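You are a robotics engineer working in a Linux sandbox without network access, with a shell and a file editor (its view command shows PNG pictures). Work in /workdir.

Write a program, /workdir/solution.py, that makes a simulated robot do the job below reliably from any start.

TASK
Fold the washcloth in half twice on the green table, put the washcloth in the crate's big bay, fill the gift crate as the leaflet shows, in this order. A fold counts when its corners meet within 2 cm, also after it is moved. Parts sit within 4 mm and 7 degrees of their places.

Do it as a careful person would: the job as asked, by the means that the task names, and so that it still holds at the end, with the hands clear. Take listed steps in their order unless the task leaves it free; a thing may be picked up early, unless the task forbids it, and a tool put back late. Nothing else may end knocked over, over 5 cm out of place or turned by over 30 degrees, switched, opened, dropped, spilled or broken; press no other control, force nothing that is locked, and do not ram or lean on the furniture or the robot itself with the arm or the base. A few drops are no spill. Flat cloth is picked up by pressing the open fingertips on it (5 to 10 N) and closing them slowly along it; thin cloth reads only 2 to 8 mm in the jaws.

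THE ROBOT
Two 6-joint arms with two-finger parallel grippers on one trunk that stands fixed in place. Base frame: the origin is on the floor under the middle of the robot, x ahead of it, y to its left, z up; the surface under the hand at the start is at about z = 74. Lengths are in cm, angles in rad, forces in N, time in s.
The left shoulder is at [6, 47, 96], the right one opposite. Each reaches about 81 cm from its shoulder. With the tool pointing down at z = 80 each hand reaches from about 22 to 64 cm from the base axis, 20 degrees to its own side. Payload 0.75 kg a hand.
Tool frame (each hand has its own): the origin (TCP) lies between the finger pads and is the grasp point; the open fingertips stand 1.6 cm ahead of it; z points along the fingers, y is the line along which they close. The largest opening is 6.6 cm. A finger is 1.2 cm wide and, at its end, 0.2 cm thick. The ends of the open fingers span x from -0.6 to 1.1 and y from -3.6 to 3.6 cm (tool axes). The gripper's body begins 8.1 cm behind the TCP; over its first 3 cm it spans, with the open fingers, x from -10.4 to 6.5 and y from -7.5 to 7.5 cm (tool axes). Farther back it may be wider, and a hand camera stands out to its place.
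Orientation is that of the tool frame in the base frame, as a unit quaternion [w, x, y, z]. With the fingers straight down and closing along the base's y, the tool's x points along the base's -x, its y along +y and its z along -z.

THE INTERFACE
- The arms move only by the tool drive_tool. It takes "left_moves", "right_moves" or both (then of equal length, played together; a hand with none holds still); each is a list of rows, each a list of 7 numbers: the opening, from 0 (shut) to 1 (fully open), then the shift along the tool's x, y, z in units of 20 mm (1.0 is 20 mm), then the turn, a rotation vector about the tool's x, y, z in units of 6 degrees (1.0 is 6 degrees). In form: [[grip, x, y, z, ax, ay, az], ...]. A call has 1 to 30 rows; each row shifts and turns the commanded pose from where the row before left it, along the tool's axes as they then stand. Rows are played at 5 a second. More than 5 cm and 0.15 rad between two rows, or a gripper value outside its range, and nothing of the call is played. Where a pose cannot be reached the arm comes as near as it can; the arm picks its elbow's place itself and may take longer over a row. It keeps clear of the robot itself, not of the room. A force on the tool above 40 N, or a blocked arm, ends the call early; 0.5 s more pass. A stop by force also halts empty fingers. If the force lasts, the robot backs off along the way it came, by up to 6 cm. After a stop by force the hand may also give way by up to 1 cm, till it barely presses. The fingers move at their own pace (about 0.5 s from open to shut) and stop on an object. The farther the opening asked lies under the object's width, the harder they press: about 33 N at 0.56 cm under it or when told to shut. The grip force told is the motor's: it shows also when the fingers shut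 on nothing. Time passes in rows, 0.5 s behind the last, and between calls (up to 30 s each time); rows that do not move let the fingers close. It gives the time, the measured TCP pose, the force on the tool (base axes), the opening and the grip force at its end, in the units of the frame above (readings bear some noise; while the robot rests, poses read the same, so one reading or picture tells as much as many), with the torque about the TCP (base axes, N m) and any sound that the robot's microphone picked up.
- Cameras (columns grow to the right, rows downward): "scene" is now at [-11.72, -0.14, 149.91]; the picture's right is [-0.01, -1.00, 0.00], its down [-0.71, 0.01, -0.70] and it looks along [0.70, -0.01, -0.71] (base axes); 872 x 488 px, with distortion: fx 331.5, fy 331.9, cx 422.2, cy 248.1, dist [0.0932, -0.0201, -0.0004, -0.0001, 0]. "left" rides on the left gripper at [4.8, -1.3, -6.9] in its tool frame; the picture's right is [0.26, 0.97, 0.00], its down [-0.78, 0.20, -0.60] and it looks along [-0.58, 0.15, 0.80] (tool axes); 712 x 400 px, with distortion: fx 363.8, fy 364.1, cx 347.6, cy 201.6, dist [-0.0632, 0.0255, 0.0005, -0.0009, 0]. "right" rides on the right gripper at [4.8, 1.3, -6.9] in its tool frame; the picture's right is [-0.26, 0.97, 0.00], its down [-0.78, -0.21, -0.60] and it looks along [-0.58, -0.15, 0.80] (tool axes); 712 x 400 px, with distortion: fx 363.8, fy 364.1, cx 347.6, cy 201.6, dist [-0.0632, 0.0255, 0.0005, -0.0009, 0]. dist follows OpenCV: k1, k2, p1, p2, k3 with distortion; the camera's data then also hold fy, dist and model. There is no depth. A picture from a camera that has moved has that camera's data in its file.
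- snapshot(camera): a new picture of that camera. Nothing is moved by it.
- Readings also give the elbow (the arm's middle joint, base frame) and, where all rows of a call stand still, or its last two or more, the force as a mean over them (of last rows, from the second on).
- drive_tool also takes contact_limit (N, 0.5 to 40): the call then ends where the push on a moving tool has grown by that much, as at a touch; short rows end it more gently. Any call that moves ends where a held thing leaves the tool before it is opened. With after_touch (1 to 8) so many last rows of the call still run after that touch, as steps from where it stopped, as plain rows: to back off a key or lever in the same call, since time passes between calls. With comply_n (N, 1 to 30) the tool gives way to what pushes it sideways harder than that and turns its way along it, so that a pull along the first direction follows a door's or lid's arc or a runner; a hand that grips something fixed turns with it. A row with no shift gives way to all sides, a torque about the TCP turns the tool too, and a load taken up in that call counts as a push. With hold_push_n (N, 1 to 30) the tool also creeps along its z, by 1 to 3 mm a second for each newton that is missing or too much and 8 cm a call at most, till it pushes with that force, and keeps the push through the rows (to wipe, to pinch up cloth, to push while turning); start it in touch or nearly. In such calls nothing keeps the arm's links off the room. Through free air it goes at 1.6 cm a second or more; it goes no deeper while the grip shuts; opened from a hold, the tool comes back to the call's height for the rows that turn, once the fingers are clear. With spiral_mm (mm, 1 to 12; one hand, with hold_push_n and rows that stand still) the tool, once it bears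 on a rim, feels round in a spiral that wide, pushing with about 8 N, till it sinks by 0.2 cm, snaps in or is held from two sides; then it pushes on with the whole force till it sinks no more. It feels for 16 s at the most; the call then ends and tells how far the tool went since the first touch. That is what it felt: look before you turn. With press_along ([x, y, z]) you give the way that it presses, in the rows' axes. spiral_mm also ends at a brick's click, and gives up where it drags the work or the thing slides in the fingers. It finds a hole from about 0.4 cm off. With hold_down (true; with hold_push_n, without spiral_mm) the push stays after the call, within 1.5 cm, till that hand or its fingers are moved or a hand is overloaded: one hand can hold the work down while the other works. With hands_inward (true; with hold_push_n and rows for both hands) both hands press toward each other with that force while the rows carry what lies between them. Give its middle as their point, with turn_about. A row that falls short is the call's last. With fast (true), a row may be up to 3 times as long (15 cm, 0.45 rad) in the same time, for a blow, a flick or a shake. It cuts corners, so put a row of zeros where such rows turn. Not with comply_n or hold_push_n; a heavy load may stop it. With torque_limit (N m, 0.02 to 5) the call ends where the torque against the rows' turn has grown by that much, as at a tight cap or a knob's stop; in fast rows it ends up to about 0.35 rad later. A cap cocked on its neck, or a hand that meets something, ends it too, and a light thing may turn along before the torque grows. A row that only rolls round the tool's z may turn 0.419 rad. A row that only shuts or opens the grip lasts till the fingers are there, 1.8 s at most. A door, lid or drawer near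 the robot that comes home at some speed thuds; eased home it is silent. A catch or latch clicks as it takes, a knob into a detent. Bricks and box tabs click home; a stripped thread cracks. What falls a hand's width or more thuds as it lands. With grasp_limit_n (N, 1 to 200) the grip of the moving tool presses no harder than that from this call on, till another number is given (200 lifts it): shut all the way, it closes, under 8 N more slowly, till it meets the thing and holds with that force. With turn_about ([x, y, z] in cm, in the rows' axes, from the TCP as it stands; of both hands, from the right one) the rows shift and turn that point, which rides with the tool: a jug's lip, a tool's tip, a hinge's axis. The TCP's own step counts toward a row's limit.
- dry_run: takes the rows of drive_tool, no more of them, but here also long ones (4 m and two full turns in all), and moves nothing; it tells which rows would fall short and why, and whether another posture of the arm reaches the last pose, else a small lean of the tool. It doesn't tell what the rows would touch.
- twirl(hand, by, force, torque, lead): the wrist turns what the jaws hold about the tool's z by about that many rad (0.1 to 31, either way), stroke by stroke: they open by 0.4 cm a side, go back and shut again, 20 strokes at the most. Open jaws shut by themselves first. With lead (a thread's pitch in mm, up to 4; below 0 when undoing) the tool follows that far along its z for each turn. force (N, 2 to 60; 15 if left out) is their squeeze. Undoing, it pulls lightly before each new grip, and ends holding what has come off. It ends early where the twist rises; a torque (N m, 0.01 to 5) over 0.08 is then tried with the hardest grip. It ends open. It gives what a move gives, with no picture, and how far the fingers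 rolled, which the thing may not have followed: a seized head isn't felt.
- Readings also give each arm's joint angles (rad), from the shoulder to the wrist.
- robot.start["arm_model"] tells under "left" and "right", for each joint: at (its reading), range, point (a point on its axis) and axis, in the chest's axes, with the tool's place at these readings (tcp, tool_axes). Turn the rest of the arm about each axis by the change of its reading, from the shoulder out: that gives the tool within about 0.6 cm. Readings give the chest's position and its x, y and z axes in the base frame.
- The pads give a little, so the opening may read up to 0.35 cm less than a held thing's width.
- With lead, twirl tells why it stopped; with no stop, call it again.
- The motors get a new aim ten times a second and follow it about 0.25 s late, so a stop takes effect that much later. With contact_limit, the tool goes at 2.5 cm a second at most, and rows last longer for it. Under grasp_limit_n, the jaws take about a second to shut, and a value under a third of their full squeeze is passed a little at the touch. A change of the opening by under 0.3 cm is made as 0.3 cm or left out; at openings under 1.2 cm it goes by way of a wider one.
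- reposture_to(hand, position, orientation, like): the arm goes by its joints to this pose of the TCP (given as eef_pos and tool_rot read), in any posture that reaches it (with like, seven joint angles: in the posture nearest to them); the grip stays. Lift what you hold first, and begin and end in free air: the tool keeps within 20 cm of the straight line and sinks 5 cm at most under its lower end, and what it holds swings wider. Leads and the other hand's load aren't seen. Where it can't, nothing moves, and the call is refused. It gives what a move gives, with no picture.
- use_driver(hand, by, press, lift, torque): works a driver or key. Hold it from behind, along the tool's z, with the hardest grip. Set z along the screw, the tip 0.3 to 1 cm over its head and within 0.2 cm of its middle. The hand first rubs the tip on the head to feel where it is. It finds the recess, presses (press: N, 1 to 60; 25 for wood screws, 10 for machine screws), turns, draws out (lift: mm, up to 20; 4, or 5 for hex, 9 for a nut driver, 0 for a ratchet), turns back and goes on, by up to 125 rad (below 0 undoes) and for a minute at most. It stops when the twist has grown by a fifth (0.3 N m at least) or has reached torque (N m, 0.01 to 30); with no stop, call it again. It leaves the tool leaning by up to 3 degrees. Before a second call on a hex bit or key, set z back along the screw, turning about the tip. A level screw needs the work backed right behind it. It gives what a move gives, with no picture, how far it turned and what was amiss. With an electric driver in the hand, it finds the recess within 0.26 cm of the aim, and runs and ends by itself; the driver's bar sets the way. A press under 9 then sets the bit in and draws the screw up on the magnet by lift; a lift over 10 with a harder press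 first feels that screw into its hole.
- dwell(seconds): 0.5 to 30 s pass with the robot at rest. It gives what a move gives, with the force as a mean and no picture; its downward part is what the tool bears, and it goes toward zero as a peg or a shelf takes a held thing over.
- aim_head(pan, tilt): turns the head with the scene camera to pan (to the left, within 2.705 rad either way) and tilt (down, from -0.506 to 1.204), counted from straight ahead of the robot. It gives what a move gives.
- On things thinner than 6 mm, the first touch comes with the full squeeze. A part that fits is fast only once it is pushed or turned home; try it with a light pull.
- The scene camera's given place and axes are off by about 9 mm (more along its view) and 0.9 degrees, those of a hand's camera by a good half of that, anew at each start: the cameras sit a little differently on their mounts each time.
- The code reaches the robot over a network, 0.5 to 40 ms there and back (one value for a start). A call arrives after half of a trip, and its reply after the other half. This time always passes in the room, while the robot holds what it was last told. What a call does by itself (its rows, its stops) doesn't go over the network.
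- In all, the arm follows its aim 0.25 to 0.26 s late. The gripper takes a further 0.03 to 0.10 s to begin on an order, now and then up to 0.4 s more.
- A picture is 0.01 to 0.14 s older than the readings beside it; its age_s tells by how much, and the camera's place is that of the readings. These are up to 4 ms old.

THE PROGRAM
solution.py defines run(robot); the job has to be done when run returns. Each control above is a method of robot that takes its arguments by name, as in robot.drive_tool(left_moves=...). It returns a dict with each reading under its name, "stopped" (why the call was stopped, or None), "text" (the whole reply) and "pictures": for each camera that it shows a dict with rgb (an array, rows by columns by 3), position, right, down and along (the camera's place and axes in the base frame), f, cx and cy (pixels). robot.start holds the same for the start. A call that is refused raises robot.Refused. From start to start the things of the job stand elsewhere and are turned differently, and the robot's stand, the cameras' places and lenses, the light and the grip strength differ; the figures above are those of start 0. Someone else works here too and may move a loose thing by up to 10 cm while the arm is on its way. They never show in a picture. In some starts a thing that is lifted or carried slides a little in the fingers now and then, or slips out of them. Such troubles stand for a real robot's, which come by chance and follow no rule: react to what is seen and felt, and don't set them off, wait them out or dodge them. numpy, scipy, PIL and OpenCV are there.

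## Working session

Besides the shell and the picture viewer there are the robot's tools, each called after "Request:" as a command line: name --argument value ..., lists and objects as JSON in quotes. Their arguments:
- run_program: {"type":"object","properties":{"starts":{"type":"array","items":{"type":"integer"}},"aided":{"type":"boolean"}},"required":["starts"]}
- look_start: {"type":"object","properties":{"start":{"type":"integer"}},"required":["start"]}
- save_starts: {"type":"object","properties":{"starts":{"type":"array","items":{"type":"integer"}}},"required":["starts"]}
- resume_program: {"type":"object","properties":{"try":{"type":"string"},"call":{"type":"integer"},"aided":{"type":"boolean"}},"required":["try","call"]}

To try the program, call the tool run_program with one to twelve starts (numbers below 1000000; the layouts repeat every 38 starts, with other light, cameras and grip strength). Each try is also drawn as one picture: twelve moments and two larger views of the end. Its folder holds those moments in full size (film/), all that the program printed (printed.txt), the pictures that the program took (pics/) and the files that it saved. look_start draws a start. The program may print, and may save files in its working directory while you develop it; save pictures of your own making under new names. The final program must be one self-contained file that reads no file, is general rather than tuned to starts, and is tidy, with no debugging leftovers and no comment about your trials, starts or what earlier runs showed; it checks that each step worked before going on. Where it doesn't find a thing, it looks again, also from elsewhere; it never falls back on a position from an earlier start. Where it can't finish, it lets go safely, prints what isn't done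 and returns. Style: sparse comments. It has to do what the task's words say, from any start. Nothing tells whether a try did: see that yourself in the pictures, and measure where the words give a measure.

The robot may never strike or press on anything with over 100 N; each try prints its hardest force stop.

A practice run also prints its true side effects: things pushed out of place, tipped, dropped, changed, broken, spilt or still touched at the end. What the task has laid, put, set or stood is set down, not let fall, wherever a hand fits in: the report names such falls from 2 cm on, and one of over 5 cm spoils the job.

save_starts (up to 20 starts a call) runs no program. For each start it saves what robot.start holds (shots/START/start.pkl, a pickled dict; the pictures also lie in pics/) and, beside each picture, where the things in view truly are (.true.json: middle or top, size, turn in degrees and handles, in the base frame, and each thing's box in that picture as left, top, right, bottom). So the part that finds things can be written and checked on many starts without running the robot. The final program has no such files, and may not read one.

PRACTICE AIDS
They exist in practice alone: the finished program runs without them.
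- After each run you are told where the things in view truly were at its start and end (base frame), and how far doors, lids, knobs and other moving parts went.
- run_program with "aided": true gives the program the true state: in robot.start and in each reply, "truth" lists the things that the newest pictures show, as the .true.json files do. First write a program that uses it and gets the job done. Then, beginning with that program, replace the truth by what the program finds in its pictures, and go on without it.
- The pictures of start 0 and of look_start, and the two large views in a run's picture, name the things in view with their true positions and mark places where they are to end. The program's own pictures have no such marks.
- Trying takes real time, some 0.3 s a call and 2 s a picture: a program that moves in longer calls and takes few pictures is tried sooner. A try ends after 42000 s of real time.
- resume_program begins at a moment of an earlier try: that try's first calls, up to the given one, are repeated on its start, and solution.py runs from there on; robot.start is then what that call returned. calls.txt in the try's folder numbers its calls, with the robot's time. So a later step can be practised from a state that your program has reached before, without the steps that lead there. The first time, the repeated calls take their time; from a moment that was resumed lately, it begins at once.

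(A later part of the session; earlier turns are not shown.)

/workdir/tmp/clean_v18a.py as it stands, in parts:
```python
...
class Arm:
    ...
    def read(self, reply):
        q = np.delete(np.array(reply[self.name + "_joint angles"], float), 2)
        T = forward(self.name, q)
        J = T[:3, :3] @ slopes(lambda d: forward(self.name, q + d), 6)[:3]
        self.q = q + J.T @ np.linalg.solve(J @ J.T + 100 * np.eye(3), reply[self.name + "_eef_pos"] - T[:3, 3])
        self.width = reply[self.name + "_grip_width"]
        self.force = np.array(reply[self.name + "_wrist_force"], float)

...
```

```bash
cd /workdir && sed -n 95,253p src/c_robot.py; sed -n 294,330p src/c_robot.py; grep -n -B4 -A12 "^264 low" runs/102_start69/log.txt | cut -c1-200
```

```text
        self.q = self.aim = self.command = self.width = self.force = None
        self.lost = True

    def read(self, reply):
        q = np.delete(np.array(reply[self.name + "_joint angles"], float), 2)
        T = forward(self.name, q)
        J = T[:3, :3] @ slopes(lambda d: forward(self.name, q + d), 6)[:3]
        self.q = q + J.T @ np.linalg.solve(J @ J.T + 100 * np.eye(3), reply[self.name + "_eef_pos"] - T[:3, 3])
        self.width = reply[self.name + "_grip_width"]
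        self.force = np.array(reply[self.name + "_wrist_force"], float)

    def base(self, error):
        return pose(shoulder(self.name)) @ twist(error[:6]) @ pose(-shoulder(self.name))

    def tool(self, q=None, error=None):
        error = self.error if error is None else error
        return self.base(error) @ forward(self.name, (self.q if q is None else q) + error[6:12] + error[12:])

    def camera(self):
        return self.tool() @ self.mount

    def target(self):
        return self.tool(self.aim)

    def joints(self, T):
        return inverse(self.name, inv(self.base(self.error)) @ T) - self.error[6:12] - self.error[12:]

    def reaches(self, T, spare=0.0):
        q = self.joints(T)
        return bool((q > EASY_LOW + spare).all() and (q < EASY_HIGH - spare).all())

    def adrift(self):
        """Tells whether the commanded pose is unknown, or has wandered from where it is thought to be."""
        return self.lost or np.abs(self.q - self.aim - self.trim).max() > 0.02

    def stretch(self, q):
        return np.linalg.norm((links(self.name, q)[3][:3, 3] - shoulder(self.name))[:2])

    def order(self, q):
        """The pose to command so that the joints, with their sag and friction, come to q."""
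        reach = self.stretch(q)
        sag = vec(0, -0.45 * reach, -5.5, 0, -3, 0)
        friction = vec(1.6, 0.8 + 0.23 * reach, 5.3, 2.6, 3.5, 2.0)
        self.way = np.where(np.abs(q - self.aim) > 7e-4, np.sign(q - self.aim), self.way)
        self.travel += np.abs(q - self.aim)
        self.aim = q
        return forward(self.name, np.clip(q + (sag + friction * self.way) / 1000 + self.trim, LOW + 0.02, HIGH - 0.02))

    def line(self, *poses, start=None, step=3.0, turn=0.1):
        """Joint angles, a row apart, along straight lines through the poses."""
        start = self.aim if start is None else start
        path, A = [], self.tool(start)
        for B in poses:
            d = untwist(inv(A) @ B)
            n = int(max(np.linalg.norm(d[:3]) / step, np.linalg.norm(d[3:]) / turn)) + 1
            path += [self.joints(blend(A, B, (i + 1) / n)) for i in range(n)]
            A = B
        steps = np.abs(np.diff([start, *path], axis=0))
        if steps.max() > 0.6 or np.min(path, 0)[2] < 0.25 or (np.abs(np.array(path)[:, [3, 5]]) > 3.03).any():
            raise Trouble(f"the {self.name} arm cannot follow a path")
        return path

    def swing(self, goal, start=None, step=3.0, turn=0.1):
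        """Joint angles, a row apart, as the joints turn evenly to those of goal."""
        start = self.aim if start is None else start
        T = [self.tool(start + (goal - start) * t) for t in np.linspace(0, 1, 7)]
        d = np.array([untwist(inv(a) @ b) for a, b in zip(T, T[1:])])
        n = int(6 * max(np.linalg.norm(d[:, :3], axis=1).max() / step, np.linalg.norm(d[:, 3:], axis=1).max() / turn))
        return [start + (goal - start) * t for t in np.linspace(0, 1, n + 2)[1:]]

    def eased(self, path):
        """Far out, the shoulder stalls unless it rises slowly."""
        rows = []
        for a, b in zip([self.aim, *path], path):
            n = int(max(0, a[1] - b[1]) / np.interp(self.stretch(a), (48, 53, 56), (0.15, 0.04, 0.018))) + 1
            rows += list(np.linspace(a, b, n + 1)[1:])
        return rows

    def finger_points(self, points, width=None):
        half = Y * (self.width if width is None else width) / 2
        return [(np.array(points, float) + half) * (1, s, 1) for s in (-1, 1)]

    def hull(self, q, width=None):
        """Points of the hand and forearm, each with a radius, in the base frame."""
        frames = [self.base(self.error) @ T for T in links(self.name, q + self.error[6:12] + self.error[12:])]
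        P = apply(frames[5], np.vstack([*self.finger_points(FINGER, self.opening if width is None else width),
                                        *PALM, self.load]))
        wrist = frames[3][:3, 3]
        spine = np.vstack([np.linspace(apply(frames[5], -13 * Z), wrist, 3), np.linspace(wrist, frames[2][:3, 3], 9)])
        return np.vstack([P, spine]), np.r_[np.zeros(len(P)), 3.5, 4.0, np.full(len(spine) - 2, 4.5)]

    def mask_fingers(self, view):
        for hull in FINGER_HULLS:
            for P in self.finger_points(hull):
                C = apply(inv(self.mount), P)
                C[:, 2] = np.maximum(C[:, 2], 0.3)
                view.cover(np.linspace(C[:, None], C[None], 9).reshape(-1, 3))

    def mask_arm(self, view, camera):
        """Leaves this arm out of another camera's picture."""
        frames = [inv(camera) @ self.base(self.error) @ T for T in links(self.name, self.q + self.error[6:12])]
        for P in (*self.finger_points(FINGER), *PALM):
            view.cover(apply(frames[5], P))
        joints = [apply(frames[5], -12 * Z), *(frames[i][:3, 3] for i in (3, 2, 1))]
        ball = 4.5 * unit(np.array(list(product((-1, 0, 1), repeat=3)), float))
        for a, b in zip(joints, joints[1:]):
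            view.cover((np.linspace(a, b, 6)[:, None] + ball).reshape(-1, 3))

    def fit_mount(self, view):
        """Finds how the camera sits on the hand from the outline of the open fingers."""
        view.free[:] = True
        P, D, step = [], [], []
        for (a, b), n, sign in zip(np.array(FINGER_LINES), (30, 8, 30), (-1, 1, 1)):
            for s, p in zip((-1, 1), self.finger_points(a + np.linspace(0.03, 1, n)[:, None] * (b - a))):
                P.append(p)
                D.append(np.tile(unit(b - a) * (1, s, 1), (n, 1)))
                step.append(np.full((n, 3), 60.0 * s * sign))
        edges = np.vstack(P), np.vstack(D), np.vstack(step), np.ones(sum(map(len, P)))
        J = slopes(lambda d: inv(self.mount @ twist(d)), 6)
        cov = J @ np.diag(vec(0.4, 0.4, 0.65, 0.006, 0.006, 0.006) ** 2) @ J.T
        nominal = inv(self.mount)
        fits = [fit_edges(view, M, edges, cov) for M in search_edges(view, nominal, edges, cov)]
        M, _, share = max(fits, key=lambda fit: fit[2])
        if share > 0.7:
            self.mount = inv(fit_edges(view, M, edges, cov, (2, 1.5, 1), nominal)[0])
        return share > 0.7


class Body:
    """Moves both arms."""

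    def __init__(self, robot):
        self.robot = robot
        self.left, self.right = self.arms = Arm("left"), Arm("right")
        for arm in self.arms:
            arm.read(robot.start)
            arm.aim, arm.command = arm.q, forward(arm.name, arm.q)

    def note(self, *words):
        pass

    def call(self, control, **arguments):
        reply = getattr(self.robot, control)(**arguments)
        for arm in self.arms:
            arm.read(reply)
        return reply

    def anchor(self, arm):
        """Rows are relative; a move by the joints sets the commanded pose anew. Failing that, it is estimated."""
        arm.aim, arm.trim = arm.q, np.zeros(6)
        T = arm.command = arm.order(arm.q)
        x, y, z, w = Rotation.from_matrix(T[:3, :3]).as_quat().tolist()
        try:
            self.call("reposture_to", hand=arm.name, position=T[:3, 3].tolist(), orientation=[w, x, y, z])
        except self.robot.Refused:
            arm.lost = True
        else:
            arm.lost = False

    def grip(self, arm, opening, rows=2, **options):
        return self.play({arm: [arm.aim] * rows}, {arm: [opening]}, **options)
296-257 lifted 5.09 (true [38.4 -8.8  7.9] est [38.39 -8.55  7.84] yaw -112.00 6.90 tilt 0 0.70 crate [ 38.2 -30. ])
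297-260 observe held right 0.91 0.38 [-0.07  0.08  0.12  0.01  0.   -0.  ]
298-260 observe crate right 0.97 3.19 [-0.14 -0.06 -0.09  0.    0.01 -0.  ]
299-263 hover (true [  0.  -13.2   9.6] est [  0.15 -13.25   9.69] yaw -74.00 45.10 tilt 1 0.40 crate [ 38.2 -30. ])
300:264 low [-0.88 -0.3  -0.42  0.   -0.01 -0.01] [ 0.5 -0.2  0.5]
301-266 down [-0.14 -0.07 -0.09 -0.   -0.01  0.  ] [-6.8 -1.4 16. ] (true [ -0.2 -13.3   4.4] est [  0.09 -13.35   4.46] yaw -75.00 44.90 tilt 2 0.70 crate [ 38.2 -30. ])
302-268 observe crate right 0.83 5.68 [ 0.15 -0.01  0.04  0.    0.    0.  ]
303-268 observe held right 0.96 0.35 [-0.22  0.15  0.02 -0.    0.    0.  ]
304-268 placed [-0.31 -0.    0.01] (true [ -0.3 -13.3   4.3] est [ -0.31 -13.36   4.31] yaw -75.00 44.90 tilt 0 0.00 crate [ 38.2 -30. ])
305-271 observe held right 0.98 0.10 [ 0.02  0.02  0.02  0.   -0.    0.  ]
306-272 at jar None [ 0.01  0.09 -0.1   0.   -0.    0.  ] [-2.5 -0.1  1.1]
307-273 jar grip [-0.08 -0.11 -0.08  0.   -0.   -0.  ] 5.13
308-274 low [-0.07  0.18 -0.41 -0.    0.01  0.01] [-0.5 -0.8 -4.1]
309-278 down [ 0.09  0.   -0.    0.   -0.   -0.  ] [-1.3 -0.3  4.1] (true [  0.  -13.3   4.3] est [ -0.05 -13.4    4.25] yaw -74.00 45.10 tilt 0 0.10 crate [ 38.2 -30. ])
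310-280 observe crate right 0.85 2.33 [ 0.05  0.01 -0.04  0.    0.    0.  ]
311-280 observe held right 0.98 0.16 [ 0.02 -0.03  0.02 -0.    0.    0.  ]
312-280 placed [0.01 0.03 0.01] (true [  0.  -13.3   4.3] est [  0.01 -13.33   4.31] yaw -74.00 45.00 tilt 0 0.00 crate [ 38.2 -30. ])
```

```bash
cd /workdir && cat t48.py; python3 t48.py 094 | cut -c1-210
```

```text
import glob,re,numpy as np,sys
np.set_printoptions(precision=1,suppress=True,linewidth=200)
for f in sorted(glob.glob('runs/*/log.txt')):
    if f[5:8]<(sys.argv[1] if len(sys.argv)>1 else '0'): continue
    t=open(f).read(); g=lambda k:[np.array(m.split(),float).reshape(4,3) for m in re.findall(r'CORNERS '+k+r' \[([^\]]*)\]',t)]
    if not g('before fold_first') or not g('before fold_second'): continue
    C0=g('before fold_first')[0][:,:2]; d=C0-C0.mean(0); o=[np.argmax(d@k) for k in ((-1,1),(-1,1*1),(1,-1),(1,1))]
    o=[np.argmax(d@k) for k in ((-1,1),(1,1),(1,-1),(-1,-1))]
    C=g('before fold_second')[-1][o,:2]; y=(C[0]+C[1]-C[2]-C[3]); y/=np.linalg.norm(y); R=np.array([(y[1],-y[0]),y])
    mx=lambda C:round(float(np.linalg.norm(C[:,None,:2]-C[:,:2],axis=2).max()),2)
    s=f[5:18]+' strip '+str(R@(C[1]-C[0]))+str(R@(C[2]-C[3]))
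    for k in ('before stow','end'):
        if g(k): C=g(k)[-1][o]; s+=f' |{k[-4:]} '+' '.join(str((R if k!='end' else np.eye(2))@(c-C[0])[:2]) for c in C[1:])+f' {mx(C)}'
    print(s,' off',re.findall(r'off middle \[([^\]]*)\]',t))
094_start77/l strip [1.  0.8][0.6 1. ] |stow [0.9 0.8] [1.3 0.2] [ 0.9 -0.9] 1.7 |end [1.  0.1] [ 1.3 -0.6] [ 1.4 -2. ] 2.44  off ['0.36 0.11']
094_start78/l strip [0.6 1.2][0.5 1.4] |stow [0.6 1.2] [0.5 1. ] [-0.5 -0.1] 1.7 |end [-0.4  0. ] [-0.4 -0.2] [-0.8 -1.2] 1.44  off ['0.09 0.36']
094_start79/l strip [0.8 1.3][0.5 1.4] |stow [0.8 1.3] [0.5 1.3] [-0.2  0.8] 1.53 |end [0.7 0.5] [ 0.6 -0.8] [ 0.4 -1.1] 1.63  off ['0.02 0.37']
094_start82/l strip [1.  0.9][0.7 1.5] |stow [0.9 1. ] [1.  0.5] [0.4 0.1] 1.35 |end [ 0.4 -0.3] [ 0.4 -1.3] [ 0.2 -1.6] 1.61  off ['-0.04  0.25']
094_start83/l strip [1.1 0.9][0.4 1.1] |stow [1.  0.9] [0.8 1. ] [ 0.6 -0.4] 1.41 |end [0.7 1.2] [0.6 1.3] [0.3 0. ] 1.43  off ['0.07 0.35']
094_start84/l strip [0.7 1.1][0.6 1.3] |stow [0.8 1.1] [0.8 0.8] [ 0.1 -0.3] 1.57 |end [0.9 0. ] [ 0.9 -0.1] [ 0.8 -1.1] 1.36  off ['0.19 0.38']
094_start88/l strip [0.8 1.2][0.6 1.5] |stow [0.8 1.3] [0.8 0.6] [-0.   0.5] 1.53 |end [0.5 0.6] [0.5 0.1] [ 0.  -0.2] 0.94  off ['0.04 0.01']
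094_start96/l strip [1.  1.1][0.8 1.3] |stow [1.  1.1] [0.9 0.9] [ 0.4 -0.1] 1.49 |end [0.8 0.1] [ 0.9 -0.1] [ 0.5 -0.8] 0.95  off ['0.06 0.2 ']
095_start100/ strip [0.7 1.1][0.7 1.3] |stow [0.6 1.2] [0.6 0.6] [ 0.  -0.4] 1.71 |end [0.5 0.1] [ 0.3 -0.3] [-0.4 -1.3] 1.66  off ['0.26 0.2 ']
095_start102/ strip [1.1 1. ][0.5 1.2] |stow [1.2 0.9] [0.9 1.1] [ 0.9 -0.5] 1.6 |end [0.8 0. ] [0.7 0. ] [ 0.2 -1.1] 1.25  off ['0.01 0.12']
095_start103/ strip [0.6 1.1][0.5 1.4] |stow [0.6 1.2] [1. 1.] [ 0.4 -0.2] 1.41 |end [0.2 0.1] [0.2 0.1] [ 0.1 -1. ] 1.1  off ['-0.    0.28']
095_start114/ strip [0.8 1.2][0.6 1.4] |stow [0.9 1.2] [0.5 0.4] [-0.3  0.1] 1.63 |end [0.7 0.1] [ 0.3 -0.5] [-0.6 -1.1] 1.77  off ['-0.03  0.12']
095_start118/ strip [1.  0.8][0.4 1.1] |stow [1.  0.8] [0.7 0.1] [ 0.6 -1.1] 1.94 |end [0.7 0. ] [ 0.4 -0.4] [ 0.4 -1.9] 1.94  off ['0.33 0.15']
095_start128/ strip [0.8 1. ][0.6 1.1] |stow [0.7 0.9] [0.3 0.6] [-0.2 -0.3] 1.5 |end [0.8 0.5] [1.  0.3] [ 1.  -1.1] 1.61  off ['0.14 0.06']
095_start85/l strip [1.1 1. ][0.4 1.2] |stow [1.  0.9] [0.3 1. ] [-0.3 -0.1] 1.64 |end [0.5 0. ] [ 0.3 -0.3] [-0.3 -0.9] 1.2  off ['0.28 0.12']
095_start86/l strip [2.7 1.3][0.4 1.2] |stow [0.7 0.1] [-0.3  1.7] [-0.6  0.2] 1.92 |end [ 0.7 -1.3] [-0.2  0. ] [-1.6 -0.8] 2.35  off ['0.26 0.36']
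095_start95/l strip [1.1 0.8][0.5 1. ] |stow [1.1 0.8] [ 1.  -0.1] [ 0.6 -1.1] 1.96 |end [0.9 0. ] [ 1.1 -0.5] [ 0.8 -1.7] 1.88  off ['0.31 0.33']
095_start98/l strip [0.8 0.9][0.5 1.1] |stow [0.8 0.9] [0.4 1.1] [-0.1 -0.1] 1.35 |end [0.6 0. ] [0.3 0. ] [ 0.  -1.1] 1.25  off ['0.31 0.11']
097_start100/ strip [0.7 1.1][0.3 1.3] |stow [0.7 1. ] [0.4 1.3] [0.1 0. ] 1.36 |end [0.4 0.2] [0.4 0.2] [ 0.3 -0.8] 1.0  off ['0.14 0.33']
097_start102/ strip [0.8 1.1][0.4 1.2] |stow [0.7 1. ] [0.8 0.8] [ 0.6 -0.3] 1.3 |end [ 0.9 -0.3] [ 1.  -0.2] [ 1.  -1.3] 1.64  off ['0.06 0.2 ']
097_start118/ strip [0.6 1.1][0.4 1.3] |stow [0.7 1.1] [0.3 1.3] [0.2 0. ] 1.33 |end [ 0.4 -0.3] [ 0.2 -0.1] [ 0.3 -1.4] 1.43  off ['0.14 0.14']
097_start75/l strip [0.8 1.2][0.6 1.5] |stow [0.8 1.1] [0.4 2.7] [-1.5  1.2] 2.73 |end [0.3 1.3] [0.  1.6] [-2.   0.6] 2.4  off ['0.01 0.21']
097_start77/l strip [0.7 1.1][0.5 1.3] |stow [0.7 1.1] [0.4 1.1] [0.1 0.3] 1.3 |end [0.7 1.2] [0.4 1.3] [0.2 0.1] 1.39  off ['0.08 0.12']
097_start85/l strip [0.9 1.1][0.6 1.3] |stow [0.9 1.1] [0.5 1.2] [-0.1  0.3] 1.42 |end [0.7 1.1] [0.6 1.1] [-0.3  0.1] 1.41  off ['0.09 0.11']
097_start95/l strip [0.6 1. ][0.3 1.2] |stow [0.6 1.1] [0.4 1.2] [0. 0.] 1.26 |end [0.3 0.2] [0.5 0.2] [ 0.5 -0.9] 1.12  off ['0.23 0.34']
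102_start66/l strip [0.6 1.1][0.3 1.3] |stow [0.6 1.1] [0.8 1.2] [ 0.6 -0.1] 1.44 |end [0.2 0. ] [0.2 0. ] [ 0.3 -0.9] 0.95  off ['-0.01  0.22']
102_start67/l strip [1.  0.8][0.5 1. ] |stow [1.1 0.9] [1.4 0.6] [ 1.  -0.2] 1.52 |end [ 0.8 -0.2] [ 1.1 -0.2] [ 0.7 -1.3] 1.48  off ['0.17 0.3 ']
102_start69/l strip [0.8 1.3][0.7 1.5] |stow [0.8 1.4] [0.7 0.6] [0.1 0.3] 1.61 |end [0.7 1.4] [0.7 0.4] [0.3 0.3] 1.57  off ['0.01 0.08']
102_start70/l strip [0.6 1. ][0.5 1.1] |stow [0.6 1.1] [0.2 1.2] [ 0.  -0.2] 1.43 |end [ 0.6 -0.3] [ 0.3 -0.1] [ 0.3 -1.4] 1.43  off ['0.07 0.37']
102_start72/l strip [0.7 1.1][0.5 1.4] |stow [0.7 1.2] [0.9 0.9] [0.1 0.1] 1.39 |end [0.2 0.1] [0.2 0.1] [-0.2 -0.7] 0.89  off ['0.01 0.23']
102_start73/l strip [0.8 1. ][0.8 1.1] |stow [0.8 1. ] [0.7 1.1] [-0.1  0. ] 1.36 |end [ 1.1 -0.4] [ 1.2 -0.3] [ 0.5 -1.3] 1.39  off ['0.07 0.34']
102_start74/l strip [0.9 1.2][0.8 1.2] |stow [0.9 1.1] [0.7 1.5] [-0.   0.5] 1.66 |end [0.4 0.9] [0.4 1.3] [-0.3  0.1] 1.39  off ['0.06 0.31']
104_start3687 strip [1.1 1.2][1.1 1.1] |stow [1.1 1.1] [0.5 2.2] [0.  0.7] 2.26 |end [0.8 0. ] [0.3 0. ] [-0.4 -0.8] 1.44  off ['-0.04  0.4 ']
116_start2140 strip [0.4 1.9][1.1 2. ] |stow [0.3 1.9] [0.6 0.7] [-0.3  0.4] 1.92 |end [0.4 0.4] [ 0.5 -0.2] [-0.6 -0.3] 1.22  off ['0.24 0.2 ', '0.09 0.22']
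116_start3999 strip [2.8 0.6][0.5 0.7] |stow [2.8 0.5] [2.6 0.1] [ 2.1 -1.3] 2.84 |end [ 2.1 -0.1] [ 2.  -0.4] [ 1.7 -1.9] 2.55  off ['-0.02  0.34', '0.14 0.39']
116_start8937 strip [1.7 0.6][0.  0.9] |stow [1.4 0.6] [0.8 1.2] [ 0.9 -0.5] 1.7 |end [1.3 0.1] [1.1 0. ] [ 1.3 -1.4] 1.91  off ['-0.06  0.06', '0.03 0.1 ']
```

```bash
cd /workdir && cat > t76.py <<'E'
import glob,re,numpy as np,sys
np.set_printoptions(precision=1,suppress=True,linewidth=200,floatmode='fixed')
for f in sorted(glob.glob('runs/*/log.txt')):
    if f[5:8]<sys.argv[1]: continue
    t=open(f).read(); g=lambda k:[np.array(m.split(),float).reshape(4,3) for m in re.findall(r'CORNERS '+k+r' \[([^\]]*)\]',t)]
    if not g('before fold_first') or not g('end') or not g('before stow'): continue
    C0=g('before fold_first')[0][:,:2]; d=C0-C0.mean(0); o=[np.argmax(d@k) for k in ((-1,1),(1,1),(1,-1),(-1,-1))]
    m=re.findall(r'crate \[ *([-\d.]+) +([-\d.]+) *\]',t)
    E=g('end')[-1][o]; S=g('before stow')[-1][o]
    tr=re.findall(r'trailing \[([^\]]*)\] ([-\d.nan]+)',t)
    c=np.array(m[0],float)+(0,6.7) if m else None
    mx=lambda C:round(float(np.linalg.norm(C[:,None,:2]-C[:,:2],axis=2).max()),2)
    print(f[5:18].replace('/l','').replace('_start',' ').ljust(9),'tab y',(S[1:,1]-S[0,1]),'trail',tr[-1][1] if tr else None,'x',E[:,0]-c[0] if m else E[:,0]-E[0,0],'y',E[:,1]-c[1] if m else E[:,1]-E[0,1],'z',E[:,2]-74.6,mx(E))
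E
python3 t76.py 091
```

```text
091 53    tab y [ 1.0  0.3 -0.8] trail 16.93 x [8.2 8.6 8.8 8.6] y [9.5 9.5 9.0 7.8] z [2.0 3.3 3.5 3.0] 1.75
091 56    tab y [1.2 1.3 0.0] trail 20.38 x [8.5 9.1 8.8 8.0] y [8.8 9.3 9.5 8.5] z [0.3 0.9 1.5 2.3] 1.36
091 61    tab y [ 0.5  0.5 -1.1] trail 18.26 x [8.1 9.1 8.8 8.6] y [9.2 9.3 9.5 7.9] z [0.3 0.9 1.5 2.1] 1.61
091 68    tab y [1.3 0.6 0.0] trail 17.48 x [7.3 8.0 9.0 8.6] y [9.4 9.6 9.1 8.4] z [0.6 2.0 2.6 2.8] 1.73
091 71    tab y [ 1.2  0.7 -0.3] trail 20.41 x [8.1 8.4 8.8 8.9] y [9.1 9.5 9.2 8.0] z [0.3 1.0 1.5 2.2] 1.58
091 75    tab y [ 0.9  0.2 -0.8] trail 17.18 x [7.6 8.6 8.9 8.7] y [9.5 9.5 9.3 8.1] z [1.5 2.7 3.3 3.0] 1.78
094 77    tab y [ 0.8  0.2 -0.9] trail 20.39 x [7.3 8.3 8.6 8.7] y [9.5 9.6 8.9 7.5] z [1.0 1.7 2.0 2.3] 2.44
094 78    tab y [ 1.2  1.0 -0.1] trail 20.52 x [8.9 8.5 8.5 8.1] y [9.5 9.5 9.3 8.3] z [0.4 0.9 1.5 2.2] 1.44
094 79    tab y [1.3 1.3 0.8] trail 19.39 x [8.6 9.3 9.2 9.0] y [9.0 9.5 8.2 7.9] z [0.3 0.9 1.5 2.1] 1.63
094 82    tab y [1.0 0.5 0.1] trail 20.81 x [8.8 9.2 9.2 9.0] y [9.1 8.8 7.8 7.5] z [0.4 0.9 1.5 2.1] 1.61
094 83    tab y [ 0.9  1.0 -0.4] trail 20.03 x [8.6 9.3 9.2 8.9] y [7.7 8.9 9.0 7.7] z [0.3 0.8 1.4 2.4] 1.43
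094 84    tab y [ 1.1  0.8 -0.3] trail 20.07 x [7.8 8.7 8.7 8.6] y [9.5 9.5 9.4 8.4] z [0.9 1.5 2.1 2.5] 1.36
094 88    tab y [1.3 0.6 0.5] trail 17.64 x [8.4 8.9 8.9 8.4] y [8.9 9.5 9.0 8.7] z [0.4 2.3 2.6 3.1] 0.94
094 96    tab y [ 1.1  0.9 -0.1] trail 18.68 x [7.8 8.6 8.7 8.3] y [9.5 9.6 9.4 8.7] z [0.9 2.8 3.5 3.5] 0.95
095 100/  tab y [ 1.2  0.6 -0.4] trail 19.87 x [8.8 9.3 9.1 8.4] y [9.4 9.5 9.1 8.1] z [0.7 1.9 2.4 2.5] 1.66
095 102/  tab y [ 0.9  1.1 -0.5] trail 18.36 x [7.8 8.6 8.5 8.0] y [9.5 9.5 9.5 8.4] z [1.1 2.7 3.5 3.2] 1.25
095 103/  tab y [ 1.2  1.0 -0.2] trail 19.94 x [8.4 8.6 8.6 8.5] y [9.5 9.6 9.6 8.5] z [0.6 1.5 2.1 2.4] 1.1
095 114/  tab y [1.2 0.4 0.1] trail 16.78 x [8.2 8.9 8.5 7.6] y [9.4 9.5 8.9 8.3] z [0.8 3.3 3.3 3.4] 1.77
095 118/  tab y [ 0.8  0.1 -1.1] trail 18.67 x [8.3 9.0 8.7 8.7] y [9.5 9.5 9.1 7.6] z [1.0 2.3 2.6 2.5] 1.94
095 128/  tab y [ 0.9  0.6 -0.3] trail 19.83 x [8.0 8.8 9.0 9.0] y [9.1 9.6 9.4 8.0] z [0.3 0.9 1.5 2.1] 1.61
095 85    tab y [ 0.9  1.0 -0.1] trail 18.44 x [8.2 8.7 8.5 7.9] y [9.5 9.5 9.2 8.6] z [1.3 3.6 4.1 4.1] 1.2
095 86    tab y [0.2 1.7 0.1] trail 20.72 x [8.2 8.9 8.0 6.6] y [9.6 8.3 9.6 8.8] z [2.0 1.1 3.1 3.0] 2.35
095 95    tab y [ 0.8 -0.1 -1.1] trail 16.86 x [7.7 8.6 8.8 8.5] y [9.5 9.5 9.0 7.8] z [1.4 2.7 2.9 2.8] 1.88
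095 98    tab y [ 0.9  1.1 -0.1] trail 19.10 x [8.4 9.0 8.7 8.4] y [9.5 9.5 9.5 8.4] z [0.8 2.3 3.1 2.8] 1.25
097 100/  tab y [1.0 1.3 0.0] trail 19.67 x [0.0 0.4 0.4 0.3] y [ 0.0  0.2  0.2 -0.8] z [0.9 2.1 3.0 2.9] 1.0
097 102/  tab y [ 1.0  0.8 -0.3] trail 20.09 x [0.0 0.9 1.0 1.0] y [ 0.0 -0.3 -0.2 -1.3] z [0.3 0.8 1.4 2.1] 1.64
097 118/  tab y [1.1 1.3 0.0] trail 20.53 x [0.0 0.4 0.2 0.3] y [ 0.0 -0.3 -0.1 -1.4] z [0.4 0.9 1.5 2.2] 1.43
097 75    tab y [1.1 2.7 1.2] trail 19.02 x [ 0.0  0.3  0.0 -2.0] y [0.0 1.3 1.6 0.6] z [0.3 0.9 3.6 3.2] 2.4
097 77    tab y [1.1 1.1 0.3] trail 19.63 x [0.0 0.7 0.4 0.2] y [0.0 1.2 1.3 0.1] z [0.3 0.8 1.4 2.1] 1.39
097 85    tab y [1.1 1.2 0.3] trail 19.28 x [ 0.0  0.7  0.6 -0.3] y [0.0 1.1 1.1 0.1] z [0.3 0.8 1.4 2.3] 1.41
097 95    tab y [1.1 1.2 0.0] trail 19.24 x [0.0 0.3 0.5 0.5] y [ 0.0  0.2  0.2 -0.9] z [0.8 1.7 2.3 2.6] 1.12
102 66    tab y [ 1.1  1.2 -0.1] trail 17.29 x [8.3 8.5 8.5 8.6] y [9.5 9.5 9.5 8.6] z [1.3 2.8 3.8 3.5] 0.95
102 67    tab y [ 0.9  0.6 -0.2] trail 19.33 x [8.0 8.8 9.1 8.7] y [9.5 9.3 9.3 8.2] z [0.9 1.4 2.1 2.4] 1.48
102 69    tab y [1.4 0.6 0.3] trail 19.78 x [8.4 9.1 9.1 8.7] y [8.1 9.5 8.5 8.4] z [0.3 1.3 1.7 2.2] 1.57
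102 70    tab y [ 1.1  1.2 -0.2] trail 19.97 x [8.4 9.0 8.7 8.7] y [9.5 9.2 9.4 8.1] z [1.4 1.9 2.6 2.6] 1.43
102 72    tab y [1.2 0.9 0.1] trail 19.61 x [8.6 8.8 8.8 8.4] y [9.4 9.5 9.5 8.7] z [0.8 2.0 2.6 2.8] 0.89
102 73    tab y [1.0 1.1 0.0] trail 19.72 x [7.7 8.8 8.9 8.2] y [9.5 9.1 9.2 8.2] z [0.9 1.4 2.0 2.6] 1.39
102 74    tab y [1.1 1.5 0.5] trail 18.62 x [8.9 9.3 9.3 8.6] y [7.9 8.8 9.2 8.0] z [0.3 1.9 2.5 2.6] 1.39
104 3687  tab y [1.1 2.2 0.7] trail 19.18 x [7.2 8.0 7.5 6.8] y [9.5 9.5 9.5 8.7] z [1.2 2.3 4.1 3.7] 1.44
116 2140  tab y [1.9 0.7 0.4] trail 18.84 x [ 0.0  0.4  0.5 -0.6] y [ 0.0  0.4 -0.2 -0.3] z [0.4 3.3 3.2 3.9] 1.22
116 3999  tab y [ 0.5  0.1 -1.3] trail 20.00 x [0.0 2.1 2.0 1.7] y [ 0.0 -0.1 -0.4 -1.9] z [2.0 2.1 2.9 2.5] 2.55
116 8937  tab y [ 0.6  1.2 -0.5] trail 18.34 x [0.0 1.3 1.1 1.3] y [ 0.0  0.1  0.0 -1.4] z [1.1 2.2 2.8 2.5] 1.91
```

```bash
cd /workdir && ls runs/102_start66/pics | tail -8; ls runs/102_start66/pics | wc -l; tail -5 runs/102_start66/log.txt | cut -c1-300; cat m25.py; grep -n "crease high\|pull\|tip \|drawn" runs/102_start6[67]/log.txt | cut -c1-150 | head -60
```

```text
388_right.json
388_right.png
397_right.json
397_right.png
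399_scene.json
399_scene.png
401_scene.json
401_scene.png
200
373 FINAL bath salt jar [ 0.13 -6.7   4.3 ] -32.00 0
373 FINAL body scrub jar [  0.15 -13.3    4.3 ] -39.00 0
373 FINAL body butter jar [-6.36 -7.01  3.8 ] -63.00 0
373 FINAL clay mask jar [ -6.25 -13.41   3.8 ] 8.00 0
373 CORNERS final [ 46.8 -13.8  75.9  47.2 -14.7  78.1  47.1 -13.8  78.4  47.1 -13.8  77.4] xy [0.98 0.3  0.3  0.91 0.91 0.  ] 3d 2.52
def verdict(job):
    job.world.look(); job.gaze(-.5); job.world.look(); tr=job.body.robot.truth
    b=tr["crate's big bay"][0]; R=rz(b['yaw']+90); c=np.array(b['top'])-R@(0,6.7,.6)
    for n in (*KIND.values(),*NAMES):
        for t in tr.get(n,[]): note('FINAL',n,(t['centre']-c)@R,t['yaw'],t.get('tilt'))
    tc(job,'final')
@guarded
def run(robot):
    job=Job(robot); do_steps(job); verdict(job)
runs/102_start66/log.txt:66:051 drawn [-0.07  2.25  0.    0.    0.   -0.04] 1.18 -15.41 0.01 0.54
runs/102_start66/log.txt:67:053 crease high -0.52 15.20
runs/102_start66/log.txt:68:053 pull 0.52 0 0
runs/102_start66/log.txt:69:055 crease high -0.38
runs/102_start66/log.txt:70:055 pull 0.40 -2 0
runs/102_start66/log.txt:71:056 pull 0.80 0 0
runs/102_start66/log.txt:72:058 pull 0.80 0 0
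runs/102_start66/log.txt:73:060 tip low [ 2.07 10.51  2.64] 16.03 0.80
runs/102_start66/log.txt:74:060 pull -0.10 2 0
runs/102_start66/log.txt:75:061 tip high [ 1.94 10.36  4.1 ] 0.47
runs/102_start66/log.txt:76:061 pull 0.47 0 0
runs/102_start66/log.txt:77:062 tip high [ 1.95 10.92  4.66] -0.28
runs/102_start66/log.txt:78:062 tip top [ 1.95 10.92  4.66] -0.28
runs/102_start66/log.txt:79:062 pull 0.50 -2 0
runs/102_start66/log.txt:122:096 drawn 0.17 (true [10.9 69.6  7.4] est [10.92 69.55  7.43] yaw -110.00 -109.90 tilt 1 0.40 crate [ 38.3 -30. ])
runs/102_start66/log.txt:150:128 drawn 0.17 (true [ 7.8 74.2  7.5] est [ 7.78 74.23  7.41] yaw -110.00 -109.80 tilt 0 0.20 crate [ 38.3 -30. ])
runs/102_start66/log.txt:178:158 drawn 0.17 (true [ 3.6 75.6  7.5] est [ 3.63 75.65  7.5 ] yaw -110.00 -109.80 tilt 0 0.50 crate [ 38.3 -30. ])
runs/102_start66/log.txt:385:344 drawn 0.07 (true [ 2.1 65.1  7.9] est [ 2.09 65.04  7.9 ] yaw -110.00 -109.70 tilt 1 0.40 crate [ 38.3 -30. ])
runs/102_start67/log.txt:66:055 drawn [ 0.53  2.58  0.    0.    0.   -0.01] 1.09 -15.39 0.06 0.26
runs/102_start67/log.txt:67:057 crease high -0.75 15.20
runs/102_start67/log.txt:68:057 pull 0.53 0 0
runs/102_start67/log.txt:69:059 crease high -0.28
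runs/102_start67/log.txt:70:059 pull 0.40 -2 0
runs/102_start67/log.txt:71:060 pull 0.80 0 0
runs/102_start67/log.txt:72:062 pull 0.80 0 0
runs/102_start67/log.txt:73:064 tip low [ 1.67 10.69  2.77] 16.05 0.61
runs/102_start67/log.txt:74:064 pull -0.10 2 0
runs/102_start67/log.txt:75:065 tip high [ 1.46 10.58  4.28] 0.22
runs/102_start67/log.txt:76:065 pull 0.22 0 0
runs/102_start67/log.txt:77:066 tip high [ 1.65 10.76  4.68] -0.09
runs/102_start67/log.txt:78:066 tip top [ 1.65 10.76  4.68] -0.09
runs/102_start67/log.txt:79:066 pull 0.50 -2 4
runs/102_start67/log.txt:122:100 drawn 0.20 (true [ 3.7 62.9  7.3] est [ 3.64 63.09  7.25] yaw -122.00 -122.50 tilt 1 0.90 crate [ 38.3 -30. ])
runs/102_start67/log.txt:149:129 drawn 0.20 (true [ 1.9 68.1  7.5] est [ 1.87 68.15  7.47] yaw -122.00 -121.90 tilt 1 0.30 crate [ 38.3 -30. ])
runs/102_start67/log.txt:174:161 drawn 0.20 (true [-2.1 70.6  7.5] est [-2.08 70.7   7.41] yaw -122.00 -122.40 tilt 0 0.20 crate [ 38.3 -30. ])
runs/102_start67/log.txt:405:373 drawn 0.11 (true [-5.7 60.4  8. ] est [-5.81 60.46  7.99] yaw -121.00 -122.10 tilt 1 0.10 crate [ 38.3 -30. ])
```

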